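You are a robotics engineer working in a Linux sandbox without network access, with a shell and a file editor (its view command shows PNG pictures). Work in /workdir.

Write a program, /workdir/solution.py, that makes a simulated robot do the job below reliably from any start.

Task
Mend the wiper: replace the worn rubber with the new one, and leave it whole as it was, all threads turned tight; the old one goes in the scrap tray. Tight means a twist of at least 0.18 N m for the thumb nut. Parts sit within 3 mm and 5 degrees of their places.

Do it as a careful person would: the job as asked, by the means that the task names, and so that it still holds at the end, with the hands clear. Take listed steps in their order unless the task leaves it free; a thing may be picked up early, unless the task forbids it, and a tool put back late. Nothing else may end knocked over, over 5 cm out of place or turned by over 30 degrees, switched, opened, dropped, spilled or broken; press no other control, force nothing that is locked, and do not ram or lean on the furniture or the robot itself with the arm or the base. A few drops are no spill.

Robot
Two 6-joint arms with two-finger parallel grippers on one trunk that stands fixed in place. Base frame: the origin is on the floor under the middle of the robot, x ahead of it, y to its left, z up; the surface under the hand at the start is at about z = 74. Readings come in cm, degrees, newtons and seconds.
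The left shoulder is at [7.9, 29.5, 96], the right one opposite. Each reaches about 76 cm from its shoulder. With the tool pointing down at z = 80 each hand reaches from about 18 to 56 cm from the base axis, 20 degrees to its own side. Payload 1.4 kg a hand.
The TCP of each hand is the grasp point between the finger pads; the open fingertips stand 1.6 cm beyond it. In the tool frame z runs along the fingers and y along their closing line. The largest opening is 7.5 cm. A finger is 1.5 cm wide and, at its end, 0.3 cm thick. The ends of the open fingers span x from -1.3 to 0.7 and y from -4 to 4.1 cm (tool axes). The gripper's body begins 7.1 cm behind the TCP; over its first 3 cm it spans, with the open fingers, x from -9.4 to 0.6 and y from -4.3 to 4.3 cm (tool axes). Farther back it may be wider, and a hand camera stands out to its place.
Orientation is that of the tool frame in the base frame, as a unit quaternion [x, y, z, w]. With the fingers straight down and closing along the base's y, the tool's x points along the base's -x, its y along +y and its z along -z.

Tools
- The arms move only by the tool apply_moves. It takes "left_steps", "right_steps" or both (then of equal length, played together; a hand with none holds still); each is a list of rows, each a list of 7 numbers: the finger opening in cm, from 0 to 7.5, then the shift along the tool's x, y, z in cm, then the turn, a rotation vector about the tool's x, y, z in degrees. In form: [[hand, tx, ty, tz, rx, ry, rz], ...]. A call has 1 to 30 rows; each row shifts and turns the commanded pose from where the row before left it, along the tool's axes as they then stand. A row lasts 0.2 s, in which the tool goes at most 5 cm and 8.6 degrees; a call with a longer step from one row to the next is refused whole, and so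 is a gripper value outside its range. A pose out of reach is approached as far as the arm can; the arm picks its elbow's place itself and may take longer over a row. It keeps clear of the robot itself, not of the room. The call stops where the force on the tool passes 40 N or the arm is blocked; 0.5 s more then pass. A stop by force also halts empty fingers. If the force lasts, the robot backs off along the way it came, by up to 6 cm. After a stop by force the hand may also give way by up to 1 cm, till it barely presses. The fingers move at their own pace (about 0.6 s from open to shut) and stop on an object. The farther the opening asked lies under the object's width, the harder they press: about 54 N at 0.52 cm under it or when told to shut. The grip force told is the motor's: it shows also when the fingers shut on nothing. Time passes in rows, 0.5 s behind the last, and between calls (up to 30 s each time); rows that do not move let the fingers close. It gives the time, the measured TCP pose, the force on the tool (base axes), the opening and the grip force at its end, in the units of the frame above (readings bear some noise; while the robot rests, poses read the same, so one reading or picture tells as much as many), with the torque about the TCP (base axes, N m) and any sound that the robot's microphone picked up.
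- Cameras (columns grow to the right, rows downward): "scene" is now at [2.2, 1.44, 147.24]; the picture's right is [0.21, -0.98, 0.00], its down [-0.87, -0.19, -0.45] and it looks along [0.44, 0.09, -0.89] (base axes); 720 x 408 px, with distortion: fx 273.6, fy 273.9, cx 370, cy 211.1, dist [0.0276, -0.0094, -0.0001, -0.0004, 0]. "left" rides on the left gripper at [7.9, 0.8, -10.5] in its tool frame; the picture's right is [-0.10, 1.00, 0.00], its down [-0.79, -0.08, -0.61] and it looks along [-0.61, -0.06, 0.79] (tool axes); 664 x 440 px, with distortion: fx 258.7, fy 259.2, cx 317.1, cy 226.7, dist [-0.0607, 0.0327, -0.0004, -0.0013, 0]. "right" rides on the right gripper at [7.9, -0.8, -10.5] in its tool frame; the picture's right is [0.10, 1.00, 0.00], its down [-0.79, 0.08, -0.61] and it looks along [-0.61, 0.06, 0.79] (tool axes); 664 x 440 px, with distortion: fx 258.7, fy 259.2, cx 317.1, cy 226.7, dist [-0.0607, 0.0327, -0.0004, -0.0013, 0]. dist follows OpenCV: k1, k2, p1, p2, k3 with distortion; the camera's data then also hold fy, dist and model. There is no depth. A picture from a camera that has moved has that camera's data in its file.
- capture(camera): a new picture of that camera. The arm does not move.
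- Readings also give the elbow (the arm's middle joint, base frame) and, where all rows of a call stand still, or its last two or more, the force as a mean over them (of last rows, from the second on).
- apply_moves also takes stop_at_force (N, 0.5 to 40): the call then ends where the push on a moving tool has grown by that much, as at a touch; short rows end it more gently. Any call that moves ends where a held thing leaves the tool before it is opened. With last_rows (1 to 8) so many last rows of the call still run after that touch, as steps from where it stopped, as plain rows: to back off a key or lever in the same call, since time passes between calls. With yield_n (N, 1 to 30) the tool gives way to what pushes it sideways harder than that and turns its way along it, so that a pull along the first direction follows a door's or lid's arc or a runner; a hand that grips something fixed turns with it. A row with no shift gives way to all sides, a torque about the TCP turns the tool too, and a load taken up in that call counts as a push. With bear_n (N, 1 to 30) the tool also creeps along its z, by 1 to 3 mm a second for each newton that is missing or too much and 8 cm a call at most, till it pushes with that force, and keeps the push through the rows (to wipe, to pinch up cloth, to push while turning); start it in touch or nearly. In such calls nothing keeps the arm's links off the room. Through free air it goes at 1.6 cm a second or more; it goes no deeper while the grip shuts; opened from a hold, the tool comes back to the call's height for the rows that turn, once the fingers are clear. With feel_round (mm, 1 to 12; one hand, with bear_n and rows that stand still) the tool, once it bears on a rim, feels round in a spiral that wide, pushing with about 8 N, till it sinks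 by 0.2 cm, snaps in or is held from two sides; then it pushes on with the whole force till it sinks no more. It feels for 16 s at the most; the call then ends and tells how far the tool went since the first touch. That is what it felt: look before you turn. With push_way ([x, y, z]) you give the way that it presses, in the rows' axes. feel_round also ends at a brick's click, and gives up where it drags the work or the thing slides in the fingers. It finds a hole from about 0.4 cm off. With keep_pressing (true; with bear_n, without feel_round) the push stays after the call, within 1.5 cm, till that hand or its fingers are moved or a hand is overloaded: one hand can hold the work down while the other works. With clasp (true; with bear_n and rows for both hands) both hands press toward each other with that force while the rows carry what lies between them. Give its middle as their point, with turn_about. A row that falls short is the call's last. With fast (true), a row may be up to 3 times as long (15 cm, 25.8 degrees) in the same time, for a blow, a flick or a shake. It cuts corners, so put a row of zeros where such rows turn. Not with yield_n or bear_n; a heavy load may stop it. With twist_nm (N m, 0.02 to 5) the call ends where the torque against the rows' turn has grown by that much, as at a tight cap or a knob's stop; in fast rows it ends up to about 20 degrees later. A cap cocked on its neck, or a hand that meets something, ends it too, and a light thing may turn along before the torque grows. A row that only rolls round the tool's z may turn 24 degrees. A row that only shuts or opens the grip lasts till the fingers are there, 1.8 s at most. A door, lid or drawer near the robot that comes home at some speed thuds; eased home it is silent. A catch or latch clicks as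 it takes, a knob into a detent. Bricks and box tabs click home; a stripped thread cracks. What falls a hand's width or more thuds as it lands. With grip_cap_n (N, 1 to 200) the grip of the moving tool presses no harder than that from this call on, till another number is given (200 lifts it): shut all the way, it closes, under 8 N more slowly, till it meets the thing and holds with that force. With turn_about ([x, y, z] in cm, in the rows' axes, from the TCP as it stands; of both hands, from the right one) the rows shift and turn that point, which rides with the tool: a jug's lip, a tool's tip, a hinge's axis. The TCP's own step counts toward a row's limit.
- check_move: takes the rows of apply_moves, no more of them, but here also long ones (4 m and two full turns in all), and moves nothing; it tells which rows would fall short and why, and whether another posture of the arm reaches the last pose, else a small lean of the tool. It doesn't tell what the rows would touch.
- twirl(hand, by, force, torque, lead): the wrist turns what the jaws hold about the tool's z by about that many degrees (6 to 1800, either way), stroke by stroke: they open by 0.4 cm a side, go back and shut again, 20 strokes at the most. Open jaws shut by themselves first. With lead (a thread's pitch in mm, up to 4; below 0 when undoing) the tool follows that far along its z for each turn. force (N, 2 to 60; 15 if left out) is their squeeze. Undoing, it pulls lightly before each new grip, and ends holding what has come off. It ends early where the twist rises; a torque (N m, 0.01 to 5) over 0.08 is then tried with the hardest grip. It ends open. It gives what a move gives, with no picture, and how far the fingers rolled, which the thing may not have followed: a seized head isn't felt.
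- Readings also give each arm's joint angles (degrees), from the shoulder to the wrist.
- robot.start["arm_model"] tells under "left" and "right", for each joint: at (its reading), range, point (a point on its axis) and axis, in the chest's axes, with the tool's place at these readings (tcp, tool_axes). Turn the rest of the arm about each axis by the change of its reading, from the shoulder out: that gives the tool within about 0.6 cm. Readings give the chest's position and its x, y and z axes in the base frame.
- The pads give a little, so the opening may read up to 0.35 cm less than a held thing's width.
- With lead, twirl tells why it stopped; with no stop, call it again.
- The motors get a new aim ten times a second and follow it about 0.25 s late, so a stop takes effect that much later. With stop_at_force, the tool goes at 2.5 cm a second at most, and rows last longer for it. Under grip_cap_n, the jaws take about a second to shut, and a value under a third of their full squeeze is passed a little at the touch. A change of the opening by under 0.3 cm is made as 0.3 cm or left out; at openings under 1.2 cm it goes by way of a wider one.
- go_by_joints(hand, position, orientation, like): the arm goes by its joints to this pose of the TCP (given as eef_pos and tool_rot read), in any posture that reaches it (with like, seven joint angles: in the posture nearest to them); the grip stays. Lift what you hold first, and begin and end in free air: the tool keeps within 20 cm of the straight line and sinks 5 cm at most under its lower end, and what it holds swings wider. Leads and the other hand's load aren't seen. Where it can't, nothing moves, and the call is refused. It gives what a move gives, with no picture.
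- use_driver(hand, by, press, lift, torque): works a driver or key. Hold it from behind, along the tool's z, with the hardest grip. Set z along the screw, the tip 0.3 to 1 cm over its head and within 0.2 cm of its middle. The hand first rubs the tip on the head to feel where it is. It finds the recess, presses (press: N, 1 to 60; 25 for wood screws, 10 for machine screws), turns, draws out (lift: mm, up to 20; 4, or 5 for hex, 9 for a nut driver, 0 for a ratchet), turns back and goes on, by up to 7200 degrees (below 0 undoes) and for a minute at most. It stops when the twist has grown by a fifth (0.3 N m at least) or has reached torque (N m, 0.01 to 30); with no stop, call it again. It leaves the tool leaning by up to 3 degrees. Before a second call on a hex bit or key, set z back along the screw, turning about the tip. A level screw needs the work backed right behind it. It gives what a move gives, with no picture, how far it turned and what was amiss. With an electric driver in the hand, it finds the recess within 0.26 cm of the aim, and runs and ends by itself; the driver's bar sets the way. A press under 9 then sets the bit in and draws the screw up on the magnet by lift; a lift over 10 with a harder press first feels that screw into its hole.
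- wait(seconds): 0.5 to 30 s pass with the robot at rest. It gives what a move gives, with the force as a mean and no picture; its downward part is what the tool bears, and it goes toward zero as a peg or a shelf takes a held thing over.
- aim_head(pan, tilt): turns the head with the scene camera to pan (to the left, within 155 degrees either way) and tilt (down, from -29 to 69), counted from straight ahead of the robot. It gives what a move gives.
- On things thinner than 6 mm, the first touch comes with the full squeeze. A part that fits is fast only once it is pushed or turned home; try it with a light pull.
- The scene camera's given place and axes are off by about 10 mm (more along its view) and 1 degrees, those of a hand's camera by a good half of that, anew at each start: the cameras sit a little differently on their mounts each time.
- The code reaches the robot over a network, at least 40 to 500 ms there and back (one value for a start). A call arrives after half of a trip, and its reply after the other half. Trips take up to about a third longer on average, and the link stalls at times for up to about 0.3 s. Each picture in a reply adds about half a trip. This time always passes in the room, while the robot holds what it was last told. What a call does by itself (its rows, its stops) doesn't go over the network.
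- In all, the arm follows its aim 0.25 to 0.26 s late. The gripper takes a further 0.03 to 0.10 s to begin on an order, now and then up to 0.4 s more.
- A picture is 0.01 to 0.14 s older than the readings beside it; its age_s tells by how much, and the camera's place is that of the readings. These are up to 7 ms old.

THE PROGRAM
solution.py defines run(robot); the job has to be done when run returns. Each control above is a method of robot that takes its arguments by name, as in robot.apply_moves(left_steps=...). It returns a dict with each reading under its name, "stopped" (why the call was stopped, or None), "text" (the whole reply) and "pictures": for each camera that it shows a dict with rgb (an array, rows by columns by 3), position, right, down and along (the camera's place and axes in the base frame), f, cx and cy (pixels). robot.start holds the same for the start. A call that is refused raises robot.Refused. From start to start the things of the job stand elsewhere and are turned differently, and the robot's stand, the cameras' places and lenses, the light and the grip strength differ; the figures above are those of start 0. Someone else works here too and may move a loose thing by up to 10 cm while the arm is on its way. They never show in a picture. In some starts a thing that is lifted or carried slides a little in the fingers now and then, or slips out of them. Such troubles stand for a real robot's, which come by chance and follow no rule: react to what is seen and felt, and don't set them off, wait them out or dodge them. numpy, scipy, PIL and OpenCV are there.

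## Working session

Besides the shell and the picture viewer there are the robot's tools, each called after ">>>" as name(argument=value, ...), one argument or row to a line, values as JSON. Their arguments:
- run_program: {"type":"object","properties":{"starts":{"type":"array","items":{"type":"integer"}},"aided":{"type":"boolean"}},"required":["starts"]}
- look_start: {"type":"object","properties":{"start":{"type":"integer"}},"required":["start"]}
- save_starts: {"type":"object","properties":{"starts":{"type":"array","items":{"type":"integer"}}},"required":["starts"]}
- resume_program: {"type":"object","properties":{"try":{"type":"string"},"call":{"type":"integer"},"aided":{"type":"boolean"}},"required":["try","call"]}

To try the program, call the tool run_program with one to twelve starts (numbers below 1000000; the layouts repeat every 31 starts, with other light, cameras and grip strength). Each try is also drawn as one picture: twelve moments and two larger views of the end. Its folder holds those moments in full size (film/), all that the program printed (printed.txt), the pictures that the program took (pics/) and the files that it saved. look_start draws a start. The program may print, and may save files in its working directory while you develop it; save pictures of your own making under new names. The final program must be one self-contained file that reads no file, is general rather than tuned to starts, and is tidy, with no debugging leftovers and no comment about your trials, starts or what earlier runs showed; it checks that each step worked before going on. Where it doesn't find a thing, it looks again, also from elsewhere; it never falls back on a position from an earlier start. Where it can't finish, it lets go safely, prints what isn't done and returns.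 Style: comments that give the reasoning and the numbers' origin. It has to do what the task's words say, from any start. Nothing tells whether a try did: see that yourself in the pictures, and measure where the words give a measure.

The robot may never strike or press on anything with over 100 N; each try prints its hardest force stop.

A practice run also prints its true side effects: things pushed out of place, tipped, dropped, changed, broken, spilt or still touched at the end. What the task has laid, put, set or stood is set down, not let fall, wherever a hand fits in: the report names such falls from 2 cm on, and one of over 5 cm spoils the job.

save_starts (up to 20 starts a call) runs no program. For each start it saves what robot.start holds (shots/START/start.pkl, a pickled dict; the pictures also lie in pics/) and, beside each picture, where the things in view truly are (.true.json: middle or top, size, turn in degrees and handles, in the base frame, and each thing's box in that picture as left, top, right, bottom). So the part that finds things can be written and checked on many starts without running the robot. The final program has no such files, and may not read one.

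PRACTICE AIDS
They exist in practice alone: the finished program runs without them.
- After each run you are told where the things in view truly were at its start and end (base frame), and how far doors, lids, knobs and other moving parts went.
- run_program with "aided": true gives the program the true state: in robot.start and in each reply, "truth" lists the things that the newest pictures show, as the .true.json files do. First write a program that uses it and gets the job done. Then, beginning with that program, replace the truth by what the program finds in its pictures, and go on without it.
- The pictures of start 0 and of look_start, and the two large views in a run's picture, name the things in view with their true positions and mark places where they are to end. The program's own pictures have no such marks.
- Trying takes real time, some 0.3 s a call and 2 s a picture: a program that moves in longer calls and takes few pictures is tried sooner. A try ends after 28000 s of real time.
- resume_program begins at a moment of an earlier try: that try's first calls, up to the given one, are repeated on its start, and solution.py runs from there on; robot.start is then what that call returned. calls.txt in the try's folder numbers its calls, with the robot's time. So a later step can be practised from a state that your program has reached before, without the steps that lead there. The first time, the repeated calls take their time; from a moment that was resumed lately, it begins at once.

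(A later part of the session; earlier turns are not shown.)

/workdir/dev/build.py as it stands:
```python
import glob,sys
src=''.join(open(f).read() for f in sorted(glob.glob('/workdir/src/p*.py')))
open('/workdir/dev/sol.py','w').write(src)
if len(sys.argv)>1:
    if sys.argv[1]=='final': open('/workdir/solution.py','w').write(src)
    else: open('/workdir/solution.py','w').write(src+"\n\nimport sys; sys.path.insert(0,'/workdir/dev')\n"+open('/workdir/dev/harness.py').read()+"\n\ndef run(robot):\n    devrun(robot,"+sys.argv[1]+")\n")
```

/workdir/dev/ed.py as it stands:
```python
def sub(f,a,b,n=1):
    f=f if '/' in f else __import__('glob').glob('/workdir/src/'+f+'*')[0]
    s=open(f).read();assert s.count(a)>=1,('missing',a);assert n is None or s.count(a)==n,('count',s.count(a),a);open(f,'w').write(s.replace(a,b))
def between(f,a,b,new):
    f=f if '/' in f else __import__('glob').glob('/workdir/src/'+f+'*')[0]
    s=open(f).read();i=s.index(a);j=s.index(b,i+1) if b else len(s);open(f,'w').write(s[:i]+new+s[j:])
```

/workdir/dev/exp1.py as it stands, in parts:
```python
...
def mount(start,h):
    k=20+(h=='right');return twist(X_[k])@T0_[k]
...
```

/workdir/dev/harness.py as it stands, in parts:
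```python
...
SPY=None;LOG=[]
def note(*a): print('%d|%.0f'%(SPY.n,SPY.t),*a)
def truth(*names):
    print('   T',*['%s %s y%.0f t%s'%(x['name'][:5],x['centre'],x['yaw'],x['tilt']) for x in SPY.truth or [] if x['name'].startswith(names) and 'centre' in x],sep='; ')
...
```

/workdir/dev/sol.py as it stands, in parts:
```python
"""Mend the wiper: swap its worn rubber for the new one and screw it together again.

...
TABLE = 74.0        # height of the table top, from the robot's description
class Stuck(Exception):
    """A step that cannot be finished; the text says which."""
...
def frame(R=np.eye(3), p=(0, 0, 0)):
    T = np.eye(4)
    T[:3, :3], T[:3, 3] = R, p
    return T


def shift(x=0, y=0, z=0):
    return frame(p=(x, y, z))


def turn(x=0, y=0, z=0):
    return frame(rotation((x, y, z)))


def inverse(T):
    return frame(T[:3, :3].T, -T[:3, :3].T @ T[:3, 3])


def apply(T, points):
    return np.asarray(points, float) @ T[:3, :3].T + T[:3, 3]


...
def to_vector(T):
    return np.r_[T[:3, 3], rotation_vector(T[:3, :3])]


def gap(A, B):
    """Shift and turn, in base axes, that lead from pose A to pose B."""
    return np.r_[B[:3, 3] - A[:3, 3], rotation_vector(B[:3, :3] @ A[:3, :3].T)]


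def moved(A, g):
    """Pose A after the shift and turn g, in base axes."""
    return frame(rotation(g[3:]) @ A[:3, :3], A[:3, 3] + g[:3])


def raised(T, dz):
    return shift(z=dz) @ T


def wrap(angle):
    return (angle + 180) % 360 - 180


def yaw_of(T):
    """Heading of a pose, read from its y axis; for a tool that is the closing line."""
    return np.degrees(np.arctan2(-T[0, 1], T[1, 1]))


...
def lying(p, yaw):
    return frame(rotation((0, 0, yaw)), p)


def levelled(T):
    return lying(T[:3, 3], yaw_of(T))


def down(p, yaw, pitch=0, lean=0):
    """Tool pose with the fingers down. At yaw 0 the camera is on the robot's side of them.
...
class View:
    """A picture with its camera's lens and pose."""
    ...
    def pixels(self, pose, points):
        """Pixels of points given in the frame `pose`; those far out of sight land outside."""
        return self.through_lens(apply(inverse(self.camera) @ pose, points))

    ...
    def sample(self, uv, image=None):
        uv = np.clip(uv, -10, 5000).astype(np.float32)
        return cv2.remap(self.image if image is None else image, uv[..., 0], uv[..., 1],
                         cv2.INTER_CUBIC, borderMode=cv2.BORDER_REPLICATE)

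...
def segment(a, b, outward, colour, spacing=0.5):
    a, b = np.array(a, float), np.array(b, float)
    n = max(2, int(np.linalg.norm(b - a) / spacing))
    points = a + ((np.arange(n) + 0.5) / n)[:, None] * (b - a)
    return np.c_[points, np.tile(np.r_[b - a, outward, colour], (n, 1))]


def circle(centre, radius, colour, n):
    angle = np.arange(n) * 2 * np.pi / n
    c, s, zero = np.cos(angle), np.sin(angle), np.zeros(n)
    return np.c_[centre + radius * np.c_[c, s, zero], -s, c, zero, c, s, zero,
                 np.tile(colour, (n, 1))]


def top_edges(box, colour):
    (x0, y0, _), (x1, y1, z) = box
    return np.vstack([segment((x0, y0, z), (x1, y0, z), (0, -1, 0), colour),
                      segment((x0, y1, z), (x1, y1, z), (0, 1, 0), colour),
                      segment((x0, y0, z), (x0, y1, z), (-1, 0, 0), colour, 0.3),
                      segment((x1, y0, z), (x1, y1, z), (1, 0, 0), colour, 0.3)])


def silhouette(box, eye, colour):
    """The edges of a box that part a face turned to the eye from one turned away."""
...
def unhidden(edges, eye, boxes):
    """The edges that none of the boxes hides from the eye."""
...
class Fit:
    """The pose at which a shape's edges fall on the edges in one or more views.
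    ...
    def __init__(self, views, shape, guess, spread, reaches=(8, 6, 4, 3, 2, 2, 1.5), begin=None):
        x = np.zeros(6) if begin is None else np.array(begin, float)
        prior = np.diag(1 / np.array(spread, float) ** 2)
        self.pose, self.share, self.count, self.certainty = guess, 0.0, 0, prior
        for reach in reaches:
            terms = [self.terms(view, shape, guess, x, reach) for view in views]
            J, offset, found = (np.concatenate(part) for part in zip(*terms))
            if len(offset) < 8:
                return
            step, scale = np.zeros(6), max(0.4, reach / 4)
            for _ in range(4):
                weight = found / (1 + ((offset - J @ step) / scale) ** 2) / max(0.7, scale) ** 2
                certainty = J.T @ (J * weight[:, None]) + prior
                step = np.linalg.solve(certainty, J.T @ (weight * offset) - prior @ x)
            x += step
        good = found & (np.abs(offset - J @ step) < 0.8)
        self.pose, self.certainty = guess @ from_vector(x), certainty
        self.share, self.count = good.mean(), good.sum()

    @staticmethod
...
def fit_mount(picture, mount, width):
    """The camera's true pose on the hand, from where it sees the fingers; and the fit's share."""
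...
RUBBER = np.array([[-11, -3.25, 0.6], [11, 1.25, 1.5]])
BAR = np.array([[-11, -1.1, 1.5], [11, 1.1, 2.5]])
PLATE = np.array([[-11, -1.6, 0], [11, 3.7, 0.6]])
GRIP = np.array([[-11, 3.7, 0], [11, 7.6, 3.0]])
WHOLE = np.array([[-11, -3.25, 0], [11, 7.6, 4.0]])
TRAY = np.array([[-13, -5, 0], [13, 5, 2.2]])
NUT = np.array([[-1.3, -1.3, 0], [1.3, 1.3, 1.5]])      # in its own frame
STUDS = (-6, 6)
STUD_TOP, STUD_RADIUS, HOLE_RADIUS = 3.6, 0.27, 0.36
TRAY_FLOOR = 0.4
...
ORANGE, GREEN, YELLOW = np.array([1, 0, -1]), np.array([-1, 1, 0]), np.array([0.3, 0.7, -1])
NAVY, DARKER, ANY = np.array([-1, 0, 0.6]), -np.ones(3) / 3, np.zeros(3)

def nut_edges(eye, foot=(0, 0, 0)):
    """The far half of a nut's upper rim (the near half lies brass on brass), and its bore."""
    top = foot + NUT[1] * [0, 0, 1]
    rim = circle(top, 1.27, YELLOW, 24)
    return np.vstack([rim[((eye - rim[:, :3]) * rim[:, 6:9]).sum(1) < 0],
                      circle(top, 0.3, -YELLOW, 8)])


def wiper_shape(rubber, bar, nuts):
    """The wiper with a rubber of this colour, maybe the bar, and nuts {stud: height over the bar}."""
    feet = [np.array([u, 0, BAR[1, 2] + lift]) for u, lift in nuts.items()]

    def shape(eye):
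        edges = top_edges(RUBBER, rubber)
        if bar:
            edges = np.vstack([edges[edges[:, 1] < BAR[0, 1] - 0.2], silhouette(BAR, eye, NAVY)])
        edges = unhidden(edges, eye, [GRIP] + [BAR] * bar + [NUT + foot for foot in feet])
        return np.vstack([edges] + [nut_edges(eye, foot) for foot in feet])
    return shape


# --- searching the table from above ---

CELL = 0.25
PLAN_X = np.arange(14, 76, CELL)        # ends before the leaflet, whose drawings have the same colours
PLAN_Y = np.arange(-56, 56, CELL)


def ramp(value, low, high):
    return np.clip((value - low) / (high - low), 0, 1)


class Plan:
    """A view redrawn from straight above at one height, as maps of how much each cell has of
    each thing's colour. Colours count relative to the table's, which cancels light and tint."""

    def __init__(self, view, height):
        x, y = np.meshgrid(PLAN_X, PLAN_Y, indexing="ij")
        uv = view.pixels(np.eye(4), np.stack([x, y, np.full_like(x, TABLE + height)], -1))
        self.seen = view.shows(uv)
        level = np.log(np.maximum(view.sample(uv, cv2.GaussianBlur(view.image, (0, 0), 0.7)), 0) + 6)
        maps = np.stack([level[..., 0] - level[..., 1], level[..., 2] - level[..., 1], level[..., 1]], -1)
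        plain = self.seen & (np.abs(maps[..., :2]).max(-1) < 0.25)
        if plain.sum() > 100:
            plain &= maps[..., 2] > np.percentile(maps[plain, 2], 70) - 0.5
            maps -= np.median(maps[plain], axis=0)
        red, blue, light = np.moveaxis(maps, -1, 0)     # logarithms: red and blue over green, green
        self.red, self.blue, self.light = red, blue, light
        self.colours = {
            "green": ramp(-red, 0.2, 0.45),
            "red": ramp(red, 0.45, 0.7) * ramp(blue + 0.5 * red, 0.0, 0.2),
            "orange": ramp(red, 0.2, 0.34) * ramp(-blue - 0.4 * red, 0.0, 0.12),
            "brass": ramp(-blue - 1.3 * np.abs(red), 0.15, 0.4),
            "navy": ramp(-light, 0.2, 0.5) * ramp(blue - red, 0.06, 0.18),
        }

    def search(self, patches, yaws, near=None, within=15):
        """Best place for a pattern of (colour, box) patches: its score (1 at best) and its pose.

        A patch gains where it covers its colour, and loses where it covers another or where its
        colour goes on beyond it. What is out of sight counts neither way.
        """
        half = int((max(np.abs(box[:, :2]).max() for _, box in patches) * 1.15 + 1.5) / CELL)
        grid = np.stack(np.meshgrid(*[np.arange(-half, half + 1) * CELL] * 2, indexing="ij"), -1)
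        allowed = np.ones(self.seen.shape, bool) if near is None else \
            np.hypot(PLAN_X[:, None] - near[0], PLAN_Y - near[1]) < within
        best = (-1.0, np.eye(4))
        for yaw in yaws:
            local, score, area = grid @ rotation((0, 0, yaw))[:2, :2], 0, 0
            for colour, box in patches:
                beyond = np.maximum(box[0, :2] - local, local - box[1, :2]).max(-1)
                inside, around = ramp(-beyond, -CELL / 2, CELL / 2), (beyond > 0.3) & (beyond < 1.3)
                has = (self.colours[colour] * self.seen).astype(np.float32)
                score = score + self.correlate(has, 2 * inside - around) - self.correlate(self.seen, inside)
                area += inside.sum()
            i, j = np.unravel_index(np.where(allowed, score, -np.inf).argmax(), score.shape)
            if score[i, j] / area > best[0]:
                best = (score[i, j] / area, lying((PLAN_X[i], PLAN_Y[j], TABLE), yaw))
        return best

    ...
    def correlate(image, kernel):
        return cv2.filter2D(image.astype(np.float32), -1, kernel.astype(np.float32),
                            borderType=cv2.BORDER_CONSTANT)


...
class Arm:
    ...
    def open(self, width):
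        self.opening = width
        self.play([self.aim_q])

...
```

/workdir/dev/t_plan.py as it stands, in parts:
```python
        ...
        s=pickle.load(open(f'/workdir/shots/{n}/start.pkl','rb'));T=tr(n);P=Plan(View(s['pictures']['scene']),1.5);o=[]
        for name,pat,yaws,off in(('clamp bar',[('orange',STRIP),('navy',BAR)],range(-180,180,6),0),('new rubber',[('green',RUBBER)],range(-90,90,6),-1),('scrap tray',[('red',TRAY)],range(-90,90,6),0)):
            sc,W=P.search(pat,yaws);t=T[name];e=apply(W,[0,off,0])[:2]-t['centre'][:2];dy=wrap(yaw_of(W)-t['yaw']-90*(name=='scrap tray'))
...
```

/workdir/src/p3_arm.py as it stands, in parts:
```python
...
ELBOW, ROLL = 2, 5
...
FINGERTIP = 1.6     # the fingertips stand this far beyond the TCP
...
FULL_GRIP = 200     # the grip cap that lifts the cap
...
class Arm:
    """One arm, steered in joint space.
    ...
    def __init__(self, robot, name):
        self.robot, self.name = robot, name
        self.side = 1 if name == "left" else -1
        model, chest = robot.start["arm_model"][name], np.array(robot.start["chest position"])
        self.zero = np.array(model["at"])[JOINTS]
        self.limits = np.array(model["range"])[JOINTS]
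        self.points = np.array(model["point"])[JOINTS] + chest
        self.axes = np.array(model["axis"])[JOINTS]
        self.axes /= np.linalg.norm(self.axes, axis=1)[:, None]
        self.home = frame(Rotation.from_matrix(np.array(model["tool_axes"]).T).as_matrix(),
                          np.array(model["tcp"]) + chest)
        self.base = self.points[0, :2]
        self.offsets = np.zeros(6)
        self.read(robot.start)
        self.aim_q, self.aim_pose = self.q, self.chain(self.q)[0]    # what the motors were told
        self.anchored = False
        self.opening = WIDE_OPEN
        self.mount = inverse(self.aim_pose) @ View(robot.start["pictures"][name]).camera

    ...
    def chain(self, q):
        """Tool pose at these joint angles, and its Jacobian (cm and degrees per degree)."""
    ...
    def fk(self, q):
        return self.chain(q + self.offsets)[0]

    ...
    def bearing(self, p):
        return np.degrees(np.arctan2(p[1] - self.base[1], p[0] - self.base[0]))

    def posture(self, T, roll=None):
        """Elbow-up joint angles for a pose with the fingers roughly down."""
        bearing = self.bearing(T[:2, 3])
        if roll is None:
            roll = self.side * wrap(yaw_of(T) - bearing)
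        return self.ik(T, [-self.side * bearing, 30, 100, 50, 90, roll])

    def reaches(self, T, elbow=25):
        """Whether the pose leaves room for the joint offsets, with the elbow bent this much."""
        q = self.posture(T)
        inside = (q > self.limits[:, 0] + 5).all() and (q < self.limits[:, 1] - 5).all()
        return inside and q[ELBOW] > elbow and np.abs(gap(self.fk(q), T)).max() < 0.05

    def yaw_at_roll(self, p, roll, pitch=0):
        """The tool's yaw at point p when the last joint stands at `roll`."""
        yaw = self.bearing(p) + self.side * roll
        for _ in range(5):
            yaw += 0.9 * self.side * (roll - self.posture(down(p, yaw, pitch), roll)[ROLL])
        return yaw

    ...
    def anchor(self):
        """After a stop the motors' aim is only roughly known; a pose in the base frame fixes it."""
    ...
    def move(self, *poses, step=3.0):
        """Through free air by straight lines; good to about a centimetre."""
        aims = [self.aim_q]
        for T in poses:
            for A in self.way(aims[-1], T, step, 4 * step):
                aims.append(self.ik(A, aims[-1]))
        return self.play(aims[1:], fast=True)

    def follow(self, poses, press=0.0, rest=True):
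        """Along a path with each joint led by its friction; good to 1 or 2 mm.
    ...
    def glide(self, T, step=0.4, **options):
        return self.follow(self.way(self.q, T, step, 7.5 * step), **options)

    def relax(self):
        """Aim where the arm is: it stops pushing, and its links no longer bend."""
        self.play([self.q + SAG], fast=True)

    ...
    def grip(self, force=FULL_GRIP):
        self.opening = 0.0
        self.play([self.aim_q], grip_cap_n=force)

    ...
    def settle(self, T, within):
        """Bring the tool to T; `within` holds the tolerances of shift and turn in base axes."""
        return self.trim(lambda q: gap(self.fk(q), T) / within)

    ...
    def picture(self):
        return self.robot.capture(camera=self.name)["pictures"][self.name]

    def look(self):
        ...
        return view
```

View /tmp/m.png

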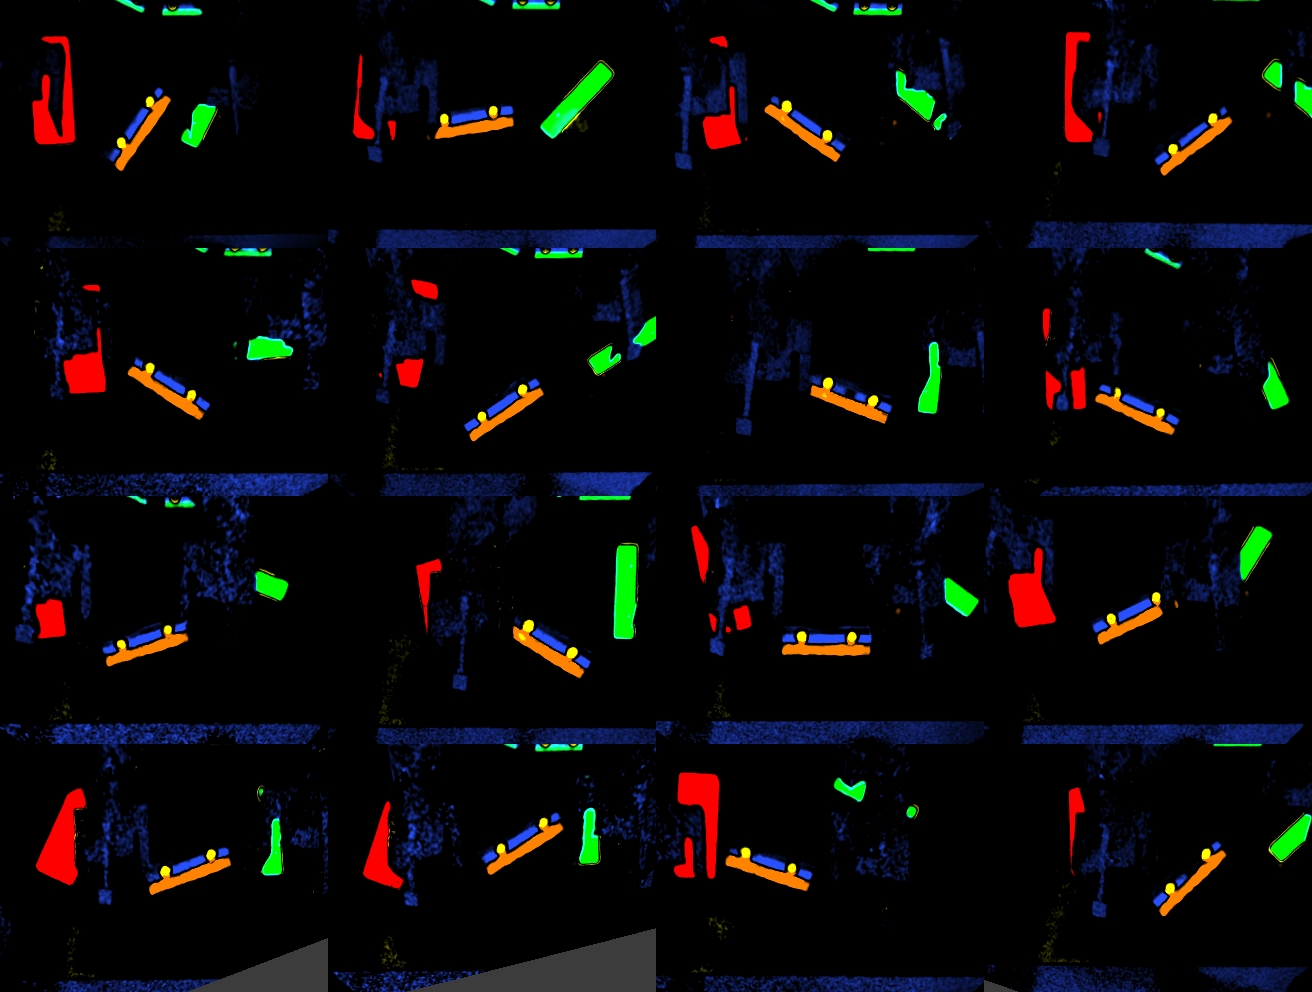

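```bash
cd /workdir/dev; cat > t_occ.py <<'E'
from sol import *
import pickle
def rgbplan(v,h=0):
    x,y=np.meshgrid(PLAN_X,PLAN_Y,indexing='ij');return np.clip(v.sample(v.pixels(np.eye(4),np.stack([x,y,x*0+74+h],-1))),0,255).astype(np.uint8)[::-1,::-1,::-1]
if __name__=='__main__':
    pics=[pickle.load(open('../runs/035_start29/log.pkl','rb'))[-1]['pic']]+[pickle.load(open(f'../shots/{n}/start.pkl','rb'))['pictures']['scene'] for n in(18,25,21)]
    rows=[]
    for p in pics:
        v=View(p);P=Plan(v,0);f=lambda m:np.clip(128+m,0,255).astype(np.uint8)[::-1,::-1]
        rows.append(np.hstack([rgbplan(v),cv2.cvtColor(f(P.light*128),8),cv2.cvtColor(f(P.blue*500),8)]))
    cv2.imwrite('/tmp/m.png',np.vstack(rows))
E
python3 t_occ.py
```

```text
(no output)
```

View /tmp/m.png

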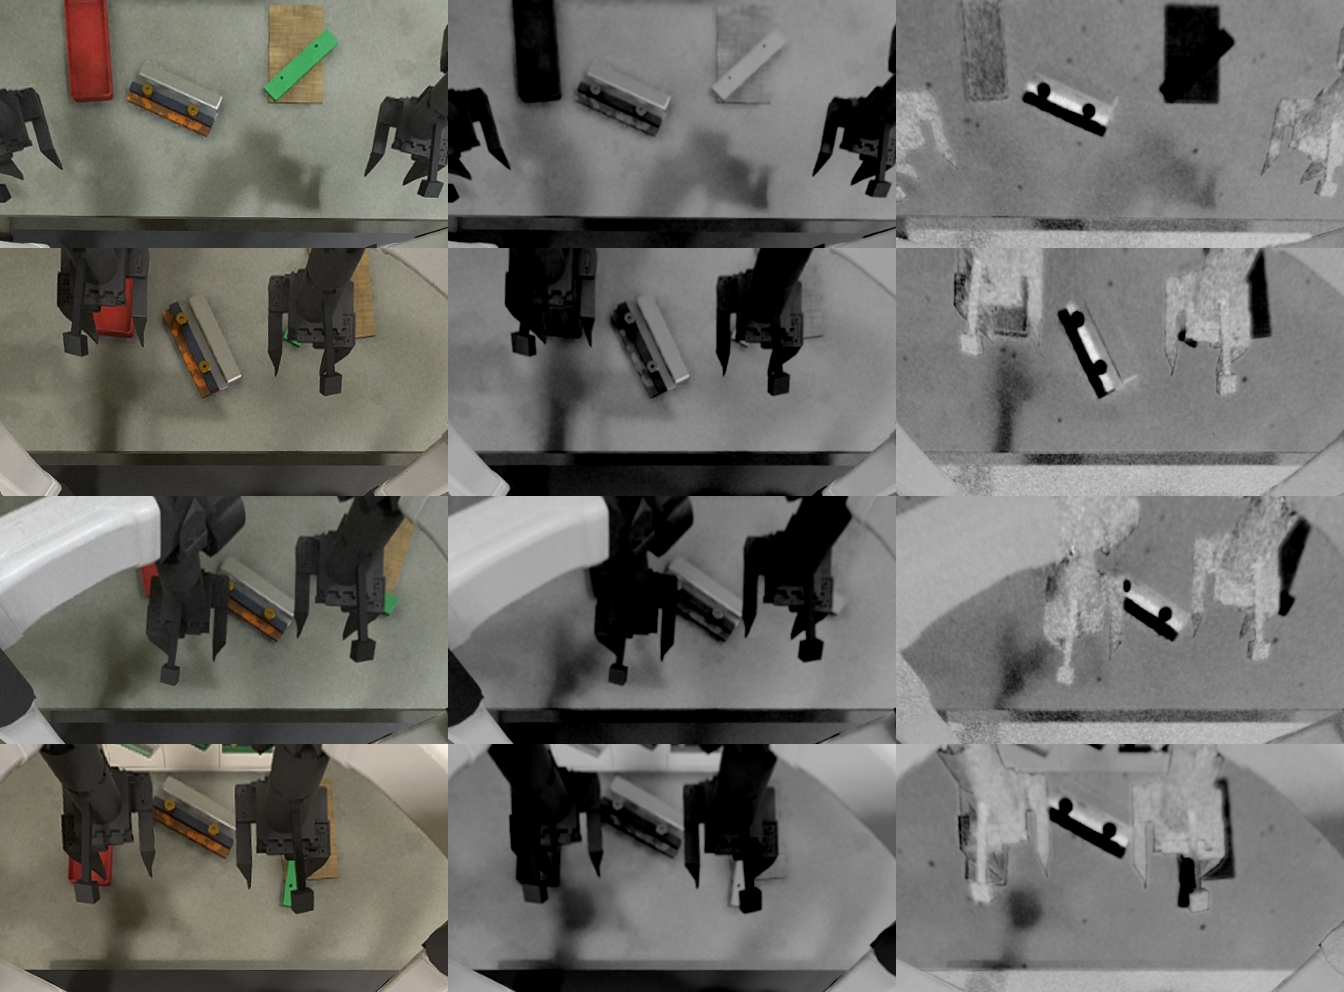

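```bash
cd /workdir; python3 - <<'E'
import sys;sys.path.insert(0,'dev')
from ed import *
sub('p2','''TRAY = np.array([[-13, -5, 0], [13, 5, 2.2]])
''','''TRAY = np.array([[-13, -5, 0], [13, 5, 2.2]])
BOARD = np.array([[-12.5, -7, 0], [12.5, 7, 0.6]])
''')
between('p2','def nut_edges','# --- searching','''def nut_edges(eye, foot=(0, 0, 0)):
    """The far half of a nut's upper rim (the near half lies brass on brass), and its bore."""
    top = foot + NUT[1] * [0, 0, 1]
    rim = circle(top, 1.27, YELLOW, 24)
    return np.vstack([rim[((eye - rim[:, :3]) * rim[:, 6:9]).sum(1) < 0],
                      circle(top, 0.3, -YELLOW, 8)])


def stud_edges(eye, u, foot):
    """The two flanks of a stud from the height `foot` up. Bare steel may be light or dark."""
    toward = eye[:2] - [u, 0]
    side = np.r_[-toward[1], toward[0], 0] / (np.linalg.norm(toward) + 1e-9)
    return np.vstack([segment([u, 0, foot] + STUD_RADIUS * s, [u, 0, STUD_TOP] + STUD_RADIUS * s,
                              s, ANY, 0.25) for s in (side, -side)])


def hole_edges(box, colour):
    return np.vstack([circle((u, 0, box[1, 2]), HOLE_RADIUS, colour, 12) for u in STUDS])


class Thing:
    """Something on the table: its box, its colour, and where it was last seen."""

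    def __init__(self, name, box, colour):
        self.name, self.box, self.colour, self.pose = name, box, colour, None

    @property
    def middle(self):
        return apply(self.pose, self.box.mean(0))

    @property
    def patches(self):
        return [(self.colour, self.box)]

    @property
    def face(self):
        """Height of the coloured face over the table."""
        return self.box[1, 2] - self.box[0, 2]

    def on_table(self, p, yaw):
        return lying((p[0], p[1], TABLE - self.box[0, 2]), yaw)

    def reversed(self, pose):
        """The pose that fills the same box the other way round."""
        middle = self.box.mean(0)[1]
        return pose @ shift(y=middle) @ turn(z=180) @ shift(y=-middle)


class Rubber(Thing):
    def __init__(self, name, colour, contrast):
        super().__init__(name, RUBBER, colour)
        self.contrast = contrast

    def shape(self, eye):
        return np.vstack([top_edges(RUBBER, self.contrast), hole_edges(RUBBER, -self.contrast)])


class Bar(Thing):
    def __init__(self):
        super().__init__("clamp bar", BAR, "navy")

    def shape(self, eye):
        return np.vstack([silhouette(BAR, eye, NAVY), hole_edges(BAR, ANY)])


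class Nut(Thing):
    def __init__(self):
        super().__init__("thumb nut", NUT, "brass")

    def shape(self, eye):
        return nut_edges(eye)


class Tray(Thing):
    def __init__(self):
        super().__init__("scrap tray", TRAY, "red")

    def shape(self, eye):
        return silhouette(TRAY, eye, np.array([1, -1, 0]))


class Wiper(Thing):
    """The handle with whatever is on it; `nuts` tells how far over the bar each nut sits."""

    def __init__(self, rubber):
        super().__init__("wiper", WHOLE, None)
        self.rubber, self.bar, self.nuts = rubber, True, {u: 0.0 for u in STUDS}

    @property
    def patches(self):
        if not self.bar:
            return self.rubber.patches
        lip = np.array([RUBBER[0], [RUBBER[1, 0], BAR[0, 1], RUBBER[1, 2]]])
        return [(self.rubber.colour, lip), ("navy or brass", BAR)]

    @property
    def face(self):
        return 2.0 if self.bar else RUBBER[1, 2]

    def reversed(self, pose):
        return pose

    def shape(self, eye):
        feet = [np.array([u, 0, BAR[1, 2] + lift]) for u, lift in self.nuts.items()]
        if self.rubber is None:
            edges = np.vstack([top_edges(PLATE, ANY)] + [stud_edges(eye, u, PLATE[1, 2]) for u in STUDS])
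            return unhidden(edges[edges[:, 1] < PLATE[1, 1] - 0.2], eye, [GRIP])
        edges = top_edges(RUBBER, self.rubber.contrast)
        if self.bar:
            edges = np.vstack([edges[edges[:, 1] < BAR[0, 1] - 0.2], silhouette(BAR, eye, NAVY)])
        edges = unhidden(edges, eye, [GRIP] + [BAR] * self.bar + [NUT + foot for foot in feet])
        top = BAR[1, 2] if self.bar else RUBBER[1, 2]
        return np.vstack([edges] + [nut_edges(eye, foot) for foot in feet]
                         + [stud_edges(eye, u, top) for u in STUDS if u not in self.nuts])


def clearance(box, poses, others):
    """For a box at each of the poses, its distance to the nearest of the other things."""
    (x0, y0, _), (x1, y1, _) = box
    points = [(x, y, 0) for x in np.linspace(x0, x1, 2 + int((x1 - x0) / 2))
              for y in np.linspace(y0, y1, 2 + int((y1 - y0) / 2))]
    points, least = np.array([apply(pose, points) for pose in poses]), np.full(len(poses), np.inf)
    for other in others:
        local = apply(inverse(levelled(other.pose)), points)[..., :2]
        beyond = np.maximum(other.box[0, :2] - local, local - other.box[1, :2])
        distance = np.linalg.norm(np.maximum(beyond, 0), axis=-1) + np.minimum(beyond.max(-1), 0)
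        least = np.minimum(least, distance.min(1))
    return least


''')
sub('p2','''        red, blue, light = np.moveaxis(maps, -1, 0)     # logarithms: red and blue over green, green
        self.red, self.blue, self.light = red, blue, light
''','''        red, blue, light = np.moveaxis(maps, -1, 0)     # logarithms: red and blue over green, green
        self.light = light
''')
sub('p2','''ramp(blue - red, 0.06, 0.18),
        }
''','''ramp(blue - red, 0.06, 0.18) * ramp(red, -0.3, -0.2),
        }
        self.colours["navy or brass"] = np.maximum(self.colours["navy"], self.colours["brass"])
        wood = ramp(red, 0.05, 0.11) * ramp(-blue, 0.1, 0.18) * ramp(-red, -0.32, -0.24)
        self.colours["wood or green"] = np.maximum(wood, self.colours["green"])

    def near_edge(self):
        """The x at which the table ends towards the robot: there the whole row turns dark."""
        rows = np.median(self.light[:, np.abs(PLAN_Y) < 30], axis=1)
        steps = np.flatnonzero((rows[4:] - rows[:-4] > 0.2) & (PLAN_X[4:] < 30))
        return PLAN_X[steps.max() + 2] if len(steps) else PLAN_X[0]
''')
sub('p2','''                score = score + self.correlate(has, 2 * inside - around) - self.correlate(self.seen, inside)
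''','''                score = score + self.correlate(has, 1.4 * inside - 0.5 * around) \\
                    - self.correlate(self.seen, 0.4 * inside)
''')
sub('p2','''                best = (score[i, j] / area, lying((PLAN_X[i], PLAN_Y[j], TABLE), yaw))''','''                best = (score[i, j] / area, (PLAN_X[i], PLAN_Y[j]), yaw)''')
sub('p2','best = (-1.0, np.eye(4))','best = (-1.0, (0, 0), 0)')
sub('p2','its score (1 at best) and its pose.','its score (1 at best), x and y, yaw.')
E
cat > src/p4_job.py <<'E'


# ---------------------------------------------------------------------------------------------
# The job
# ---------------------------------------------------------------------------------------------

CARRY = 4.7         # loads and fingertips travel this high: just over the nuts, the tallest things
STROKE = 105        # a stroke rolls from -105 to 105; the last joint ends at 118
PITCH = 0.1         # of the studs' thread
THREAD = 6.3 * 360  # from a seated nut to a free one
NUT_GRIP = 2.0      # TCP over a nut's foot: the fingertips then stay 0.4 cm over the bar
NUT_OPEN = 4.4

# How far a thing may lie from its guessed pose (shift and turn): before the arm has learnt its
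# offsets, after that, and when it was seen from close by a moment ago.
LOOSE, FAIR, CLOSE = (2, 2, 1.5, 4, 4, 6), (1.5, 1.5, 0.5, 1.5, 1.5, 5), (1, 1, 0.15, 0.4, 0.4, 3)


def grasps(box, low, opening, most_lean, most_offset):
    """Ways to take a long box across its width, plainest first, as tool poses in its frame.

    The lowest point of the fingers comes to the height `low`. Pitch and an offset along the box
    gain reach at no risk; a lean twists the thing, so it comes last.
    """
    ways = itertools.product(np.arange(-most_offset, most_offset + 1, 2), range(-30, 31, 10),
                             range(-most_lean, most_lean + 1, 3), (0, 180))
    for offset, pitch, lean, yaw in sorted(ways, key=lambda w: abs(w[0]) / 2 + abs(w[1]) / 10 + abs(w[2])):
        lift = 0.6 * abs(np.sin(np.radians(pitch))) + opening / 2 * abs(np.sin(np.radians(lean)))
        yield down((offset, box.mean(0)[1], low + lift), yaw, pitch, lean) @ shift(z=-FINGERTIP)


class Job:
    def __init__(self, robot):
        self.robot = robot
        self.left, self.right = Arm(robot, "left"), Arm(robot, "right")
        self.worn, self.new = Rubber("worn rubber", "orange", ORANGE), Rubber("new rubber", "green", GREEN)
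        self.wiper, self.bar, self.tray = Wiper(self.worn), Bar(), Tray()
        self.board = Thing("board", BOARD, "wood or green")
        self.nuts = {u: Nut() for u in STUDS}
        self.head_error = np.zeros(3)
        self.table_edge = self.first_place = None

    def steps(self):
        steps = [("find the things", self.get_ready), ("bring the wiper near", self.bring_wiper)]
        steps += [(f"take off the {self.arm_for(u).name} nut", lambda u=u: self.take_off_nut(u))
                  for u in STUDS[::-1]]
        steps += [("take off the clamp bar", self.take_off_bar),
                  ("put the worn rubber in the tray", self.scrap_worn_rubber)]
        return steps

    def arm_for(self, u):
        """At the work place the wiper's x points to the robot's right."""
        return self.left if u < 0 else self.right

    def others(self, thing):
        things = [self.wiper, self.tray, self.board, self.new, self.worn, self.bar, *self.nuts.values()]
        return [other for other in things if other is not thing and other.pose is not None]

    # --- getting about ---

    def travel(self, arm, goal, low=FINGERTIP, load=False):
        """Up until what hangs `low` under the TCP clears everything, over, and down to the goal."""
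        if not arm.anchored:
            arm.anchor()
        here, height = arm.pose, TABLE + CARRY + low + (0 if load else 1.5)
        over = [raised(T, max(0, height - T[2, 3])) for T in (here, goal)]
        if load:
            # Friction would let a plain move sag by a centimetre, and the load is carried low.
            arm.glide(over[0], 0.8, rest=False)
            arm.follow(arm.way(arm.q, over[1], 2.0, 10), rest=False)
            arm.glide(goal, 0.8)
        else:
            arm.move(*over, goal)

    def park(self, arm):
        """Out to its own side, clear of the other arm and of the head's view."""
        if not arm.parked:
            self.travel(arm, down((26, 34 * arm.side, 93), 15 * arm.side))
            arm.parked = True

    def use(self, arm):
        self.park(self.right if arm is self.left else self.left)
        arm.parked = False
        return arm

    def viewpoint(self, arm, target, height, swing=0):
        """A tool pose with the camera this high over the target, which shows ahead of the fingers."""
        yaw = arm.bearing(target) + swing
        for pitch in range(0, -50, -10):
            back = height * np.tan(np.radians(20 - pitch))
            T = down(apply(lying(target, yaw), (-back, 0, height)), yaw, pitch) @ shift(*-arm.mount[:3, 3])
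            if arm.reaches(T, elbow=40):
                return T
        return None

    # --- finding things ---

    def survey(self, *things):
        """Find the things with the head's camera, to within 2 or 3 cm."""
        for arm in (self.left, self.right):
            self.park(arm)
        missing = list(things)
        for pan in (0, 25, -25):
            self.robot.aim_head(pan=pan, tilt=62)
            view = View(self.robot.capture(camera="scene")["pictures"]["scene"])
            view.camera = shift(*self.head_error) @ view.camera
            if self.table_edge is None:
                self.table_edge = Plan(view, 0).near_edge()
            for thing in list(missing):
                score, place, yaw = Plan(view, thing.face).search(thing.patches, range(-180, 180, 6))
                note('survey', thing.name, '%.2f' % score, np.array(place), yaw)
                if score > 0.3:
                    thing.pose = thing.on_table(place, yaw)
                    missing.remove(thing)
            if not missing:
                return
        raise Stuck(f"the {missing[0].name} is nowhere to be seen")

    def sight(self, arm, thing, spread=FAIR, search=True):
        """Look from where the hand is and update the thing's pose. Returns the fit, or None."""
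        view, guesses = arm.look(), [levelled(thing.pose)]
        if search:
            plan, yaw = Plan(view, thing.face), yaw_of(thing.pose)
            for yaws in (yaw + np.arange(-9, 10, 3), yaw + np.arange(-180, 180, 6)):
                score, place, found = plan.search(thing.patches, yaws, thing.pose[:2, 3])
                pose = lying((*place, thing.pose[2, 3]), found)
                guesses += [pose, thing.reversed(pose)]
                if score > 0.45:
                    break
        fit = max((Fit([view], thing.shape, guess, spread) for guess in guesses), key=lambda f: f.merit)
        note('sight', thing.name, gap(thing.pose, fit.pose), '%.2f %d' % (fit.share, fit.count))
        if fit.share < 0.55:
            return None
        thing.pose = fit.pose
        return fit

    def find(self, arm, thing, spread=FAIR):
        """Go and look at a thing: where it was, then from other sides, then with the head."""
        for _ in range(2):
            for height, swing in ((21, 0), (28, 40), (28, -40)):
                T = self.viewpoint(arm, thing.middle, height, swing)
                if T is not None:
                    self.travel(self.use(arm), T)
                    if self.sight(arm, thing, spread):
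                        return
            self.survey(thing)
        raise Stuck(f"the {arm.name} hand cannot find the {thing.name}")

    def calibrate(self, arm, poses):
        """Learn the arm's joint offsets: seen from any pose, the wiper has to lie at one place,
        flat on the table."""
        sightings, start = [], lying((*self.wiper.pose[:2, 3], TABLE), yaw_of(self.wiper.pose))
        x = np.r_[arm.offsets, np.zeros(4)]

        def wiper(x):
            return moved(start, np.r_[x[6:9], 0, 0, x[9]])

        def misfit(x):
            # The wrist's readings are the least sure; the table's height is good to a few mm.
            errors = [weight @ to_vector(inverse(arm.chain(q + x[:6])[0] @ seen) @ wiper(x))
                      for q, seen, weight in sightings]
            return np.concatenate(errors + [x[:6] / [1, 1.5, 2, 3, 3, 3], x[8:9] / 0.3])

        for T in poses:
            self.travel(arm, T)
            arm.relax()
            fit = self.sight(arm, self.wiper, LOOSE)
            if fit:
                # Besides the fit's own error, the links bend by some tenths of a mm and a degree.
                spread = 4 * np.linalg.inv(fit.certainty) + np.diag([0.04, 0.04, 0.04, 0.3, 0.3, 0.15]) ** 2
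                sightings.append((arm.q, inverse(arm.pose) @ fit.pose,
                                  np.linalg.cholesky(np.linalg.inv(spread)).T))
                x = least_squares(misfit, x, loss="soft_l1").x
                arm.offsets, self.wiper.pose = x[:6], wiper(x)
        note('cal', x, np.std([gap(wiper(x), arm.fk(q) @ seen) for q, seen, _ in sightings], 0))
        if len(sightings) < len(poses) / 2:
            raise Stuck(f"the {arm.name} hand's camera does not make out the wiper")

    def free_place(self, thing, wish, yaw, room, suits):
        """The pose nearest to the wish with this much room round it, of those that suit."""
        places = list(itertools.product(np.arange(22, 43), wish[1] + np.arange(-14, 15)))
        poses = [thing.on_table(p, yaw) for p in places]
        corners = list(itertools.product(*thing.box.T))
        free = np.minimum(clearance(thing.box, poses, self.others(thing)),
                          [apply(pose, corners)[:, 0].min() - self.table_edge for pose in poses])
        cost = np.linalg.norm(np.array(places) - wish, axis=1) + 10 * np.maximum(0, room - free)
        for k in np.argsort(cost):
            if free[k] > 0.5 and suits(poses[k]):
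                return poses[k]
        raise Stuck(f"there is no room for the {thing.name}")

    # --- taking and putting ---

    def take(self, arm, thing, grasp, opening, width, force, seen_as=None):
        """Take hold of a thing by this grasp. Returns whether the jaws closed on that width."""
        seen_as = seen_as or thing
        arm.opening = opening
        for height, spread in ((6.0, FAIR), (2.0, FAIR)):
            goal = raised(seen_as.pose @ grasp, height)
            if height > 5:
                self.travel(arm, goal)
            else:
                arm.glide(goal, 0.8)
            if not self.sight(arm, seen_as, spread, search=height > 5):
                return False
        goal = seen_as.pose @ grasp
        arm.glide(goal)
        arm.settle(goal, (0.15, 0.15, 0.08, 1.2, 1.2, 1.2))
        arm.grip(force)
        note('took', thing.name, arm.width, gap(goal, arm.pose))
        if abs(arm.width - width) < 0.45:
            arm.held = inverse(arm.pose) @ seen_as.pose
            return True
        self.let_go(arm, opening)
        return False

    def let_go(self, arm, opening):
        arm.relax()
        arm.open(opening)
        arm.held = None
        arm.glide(raised(arm.pose, 3.0), 0.8)

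    def check_load(self, arm, thing):
        """See how the thing sits in the fingers now; it may have slid."""
        guess = arm.pose @ arm.held
        fit = Fit([arm.look()], thing.shape, guess, (0.5, 0.2, 0.3, 2, 4, 2))
        note('load', thing.name, to_vector(inverse(guess) @ fit.pose), '%.2f %d' % (fit.share, fit.count))
        if fit.share > 0.5:
            arm.held = inverse(arm.pose) @ fit.pose

    def carry(self, arm, thing, pose):
        low = arm.pose[2, 3] - apply(arm.pose @ arm.held, list(itertools.product(*thing.box.T)))[:, 2].min()
        self.travel(arm, pose @ inverse(arm.held), low, load=True)

    def put(self, arm, thing, pose, opening):
        """Set the load down at this pose. Aiming 4 mm too deep presses it on with about 3 N."""
        self.carry(arm, thing, raised(pose, 1.0))
        self.check_load(arm, thing)
        arm.glide(raised(pose @ inverse(arm.held), -0.4), rest=False)
        note('put', thing.name, gap(pose, arm.pose @ arm.held))
        thing.pose = thing.on_table((arm.pose @ arm.held)[:3, 3], yaw_of(arm.pose @ arm.held))
        thing.pose[2, 3] = pose[2, 3]
        self.let_go(arm, opening)

    # --- the steps ---

    def get_ready(self):
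        for arm in (self.left, self.right):
            self.park(arm)
            fits = [fit_mount(arm.picture(), arm.mount, arm.width)]
            for yaw in (60, -30):       # dark things behind the fingers hide their outline
                if fits[-1][1] < 0.88:
                    arm.move(down(arm.pose[:3, 3], yaw * arm.side))
                    arm.parked = False
                    fits.append(fit_mount(arm.picture(), arm.mount, arm.width))
            arm.mount = max(fits, key=lambda fit: fit[1])[0]
            note('mount', [round(f[1], 2) for f in fits])
        self.survey(self.wiper, self.tray, self.new, self.board)
        note('edge', self.table_edge)

    def plan_slide(self, goal):
        """An arm, a grasp on the grip and a way that slide the wiper to the goal past the others."""
        start, t = self.wiper.pose, np.linspace(0, 1, 21)
        change, swing = goal[:3, 3] - start[:3, 3], wrap(yaw_of(goal) - yaw_of(start))
        ways = []
        for early, bend in itertools.product((1, 0.4, 2.5), (0, -4, 4)):
            ways.append([lying(start[:3, 3] + s * change + [0, bend * np.sin(np.pi * s), 0],
                               yaw_of(start) + s ** early * swing) for s in t])
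        way = min(ways, key=lambda w: np.maximum(0, 1.5 - clearance(WHOLE, w, self.others(self.wiper))).sum())
        arms = sorted((self.left, self.right), key=lambda arm: np.linalg.norm(start[:2, 3] - arm.base))
        for grasp in grasps(GRIP, 1.1, 6.2, 12, 6):
            for arm in arms:
                poses = [raised(way[0] @ grasp, 6)] + [pose @ grasp for pose in way[::4]]
                if all(arm.reaches(T, elbow=35) for T in poses):
                    rolls = [arm.posture(T)[ROLL] for T in poses]
                    if np.abs(np.diff(rolls)).max() < 90:
                        return arm, grasp, way
        raise Stuck("the wiper is out of reach")

    def slide_wiper(self, goal):
        for _ in range(3):
            arm, grasp, way = self.plan_slide(goal)
            note('slide', arm.name, to_vector(grasp))
            self.use(arm)
            if self.take(arm, self.wiper, grasp, 6.2, GRIP[1, 1] - GRIP[0, 1], 30):
                way = [raised(pose, self.wiper.pose[2, 3] - pose[2, 3]) for pose in way]
                arm.follow([pose @ inverse(arm.held) for pose in way[1:]])
                self.wiper.pose = levelled(arm.pose @ arm.held)
                self.let_go(arm, 6.2)
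            self.find(arm, self.wiper)
            error = gap(self.wiper.pose, goal)
            note('slid', error); truth('wiper', 'scrap t', 'spare', 'new')
            if np.linalg.norm(error[:2]) < 2 and abs(error[5]) < 8:
                return
        raise Stuck("the wiper does not slide to its place")

    def bring_wiper(self):
        """Slide the wiper to where both hands can work on it with the fingers straight down."""
        told = self.wiper.middle
        arm = min((self.left, self.right), key=lambda arm: np.linalg.norm(told[:2] - arm.base))
        self.find(arm, self.wiper, LOOSE)
        poses = [self.viewpoint(arm, self.wiper.middle, 19, swing) for swing in (-45, 45, 0)]
        self.calibrate(arm, [T for T in poses if T is not None])
        self.first_place = self.wiper.pose
        # The hand sees better than the head, unless the wiper has been moved since.
        error = (self.wiper.middle - told) * [1, 1, 0]
        note('head error', error)
        if np.linalg.norm(error) < 4:
            self.head_error = error
            self.table_edge += error[0]
            for thing in self.others(self.wiper):
                thing.pose = shift(*error) @ thing.pose
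        self.slide_wiper(self.free_place(self.wiper, (31, 0), -90, 2.0, lambda pose: True))

    def learn_work_place(self, arm, u):
        """Calibrate the arm in the postures that it will work in."""
        self.find(arm, self.wiper, LOOSE)
        poses = []
        for x, z, roll, pitch in ((u, 12, 0, 10), (u, 7, -100, 0), (u, 7, -35, 0), (u, 7, 35, 0),
                                  (u, 7, 100, 0), (0, 8, 50, -12), (0, 8, -50, -12), (0, 7, -40, 0)):
            p = apply(levelled(self.wiper.pose), (x, 0, z))
            poses.append(down(p, arm.yaw_at_roll(p, roll, pitch), pitch))
        self.calibrate(arm, poses)
        arm.table = self.wiper.pose[2, 3]

    def track_wiper(self, arm):
        """Follow the small shifts that the work gives the wiper."""
        self.wiper.pose = lying((*self.wiper.pose[:2, 3], arm.table), yaw_of(self.wiper.pose))
        if not (self.sight(arm, self.wiper, CLOSE, search=False) or self.sight(arm, self.wiper, CLOSE)):
            return False
        self.wiper.pose = levelled(self.wiper.pose)
        return True

    def over_stud(self, u, height, yaw):
        return down(apply(self.wiper.pose, (u, 0, height)), yaw)

    def stroke_ends(self, arm, u):
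        p = apply(self.wiper.pose, (u, 0, 5))
        return sorted(arm.yaw_at_roll(p, roll) for roll in (-STROKE, STROKE))

    def grip_nut(self, arm, u, end, force, extra=0.0):
        """Take the nut on its stud, at the first (0) or second (1) end of a stroke."""
        height = BAR[1, 2] + self.wiper.nuts[u] + NUT_GRIP + extra
        for _ in range(3):
            goal = self.over_stud(u, height, self.stroke_ends(arm, u)[end])
            if np.linalg.norm(gap(arm.pose, goal)[:3]) > 1:
                arm.opening = NUT_OPEN
                self.travel(arm, raised(goal, 3))
                if not self.track_wiper(arm):
                    self.find(arm, self.wiper)
                    continue
                goal = self.over_stud(u, height, self.stroke_ends(arm, u)[end])
            arm.follow(arm.way(arm.q, goal, 0.5, 15))
            if self.track_wiper(arm):
                goal = self.over_stud(u, height, yaw_of(goal))
                arm.settle(goal, (0.12, 0.12, 0.15, 1.2, 1.2, 3))
                arm.grip(force)
                if 2.1 < arm.width < 2.7:
                    return
                arm.open(NUT_OPEN)
            self.find(arm, self.wiper)
        raise Stuck(f"the {arm.name} hand cannot get hold of its nut")

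    def turn_nut(self, arm, u, angle, press, rest=True):
        """Turn the held nut (above 0 undoes), rising or sinking with its thread."""
        n = int(np.ceil(abs(angle) / 11))
        height, yaw = arm.nut_height, arm.nut_yaw
        rise = PITCH * angle / 360
        arm.follow([self.over_stud(u, height + rise * t, yaw + angle * t) for t in np.arange(1, n + 1) / n],
                   press, rest)
        self.wiper.nuts[u] = float(np.clip(self.wiper.nuts[u] + rise, 0, PITCH * THREAD / 360))

    def take_off_nut(self, u):
        arm, nut = self.use(self.arm_for(u)), self.nuts[u]
        self.learn_work_place(arm, u)
        turned = 0
        while turned < THREAD + 60:
            if turned:
                arm.open(NUT_OPEN)
            # Breaking it loose may take a firm grip, and a push that holds the wiper on the table.
            self.grip_nut(arm, u, 0, 25 if turned else FULL_GRIP, 0 if turned else 0.2)
            first, last = self.stroke_ends(arm, u)
            arm.nut_height, arm.nut_yaw = BAR[1, 2] + self.wiper.nuts[u] + NUT_GRIP + (0 if turned else .2), first
            self.turn_nut(arm, u, last - first, 2 if turned else 12)
            turned += last - first
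        arm.held = inverse(arm.pose) @ self.wiper.pose @ shift(u, 0, BAR[1, 2] + self.wiper.nuts.pop(u))
        arm.glide(raised(arm.pose, 1.6))
        self.check_load(arm, nut)
        self.track_wiper(arm); truth('wiper', 'thumb')
        place = self.free_place(nut, (28, 17 * arm.side), 0, 3.5, lambda pose: True)
        place = lying(place[:3, 3], arm.bearing(place[:2, 3]) + yaw_of(arm.pose @ arm.held) - yaw_of(arm.pose))
        self.put(arm, nut, place, NUT_OPEN)
        self.find(arm, nut); truth('wiper', 'thumb')

    def take_off_bar(self):
        arm = self.use(self.left)
        self.find(arm, self.wiper)
        grasp = next(g for g in grasps(BAR, BAR[0, 2] + 0.2, 4.2, 0, 0) if arm.reaches(self.wiper.pose @ g))
        self.take(arm, self.bar, grasp, 4.2, 2.2, FULL_GRIP, self.wiper)
        arm.glide(raised(arm.pose, 2.8))
        self.wiper.bar = False
        self.check_load(arm, self.bar); truth('wiper', 'clamp')
        place = self.free_place(self.bar, (33, 28), -90, 2.5, lambda pose: arm.reaches(pose @ inverse(arm.held)))
        self.put(arm, self.bar, place, 4.2)
        self.find(arm, self.bar); truth('wiper', 'clamp')

    def scrap_worn_rubber(self):
        arm = self.use(self.left)
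        self.find(arm, self.tray)
        self.find(arm, self.wiper)
        self.study('pre')
        floor = self.tray.pose @ shift(0, -RUBBER.mean(0)[1], TRAY_FLOOR - RUBBER[0, 2])
        grasp, place = next((g, p) for g in grasps(RUBBER, RUBBER[0, 2] + 0.2, 6.2, 0, 4)
                            for p in (floor, self.worn.reversed(floor))
                            if arm.reaches(self.wiper.pose @ g) and arm.reaches(p @ g, 35))
        note('grasp', to_vector(grasp))
        self.take(arm, self.worn, grasp, 6.2, 4.5, FULL_GRIP, self.wiper)
        arm.glide(raised(arm.pose, 3.7))
        self.wiper.rubber = None
        self.check_load(arm, self.worn); truth('wiper', 'worn')
        self.put(arm, self.worn, place, 5.6)
        self.find(arm, self.worn); truth('wiper', 'worn', 'scrap')
        self.study('post')

    def study(self, tag):
        arm = self.use(self.right)
        W = lying((*self.wiper.pose[:2, 3], TABLE), yaw_of(self.wiper.pose))
        SPY.stage = tag
        for u, v, z, yaw in ((0, 0, 11, 90), (0, 2, 7, 90), (0, -1, 9, 180), (0, -1, 6, 180), (-12, 0, 6, 180), (6, 2, 6.5, 90), (-6, 2, 6.5, 90)):
            T = W @ down((u, v, z), yaw)
            if arm.reaches(T):
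                arm.opening = 7.5
                self.travel(arm, T); arm.relax(); arm.look()
        truth('wiper')
        self.use(self.left)
E
python3 - <<'E'
import sys;sys.path.insert(0,'/workdir/dev')
from ed import *
sub('p3','        self.anchored = False\n        self.opening','        self.anchored = self.parked = False\n        self.held = None        # pose of the load in the tool\'s frame\n        self.table = TABLE      # where this arm\'s model has the table\n        self.opening')
sub('p1','        self.pose, self.share, self.count, self.certainty = guess, 0.0, 0, prior','        self.pose, self.certainty, self.share, self.count, self.merit = guess, prior, 0.0, 0, 0.0')
sub('p1','        self.share, self.count = good.mean(), good.sum()','        self.share, self.count = good.mean(), good.sum()\n        self.merit = self.share * self.count')
E
python3 dev/build.py None
```

```text
(no output)
```

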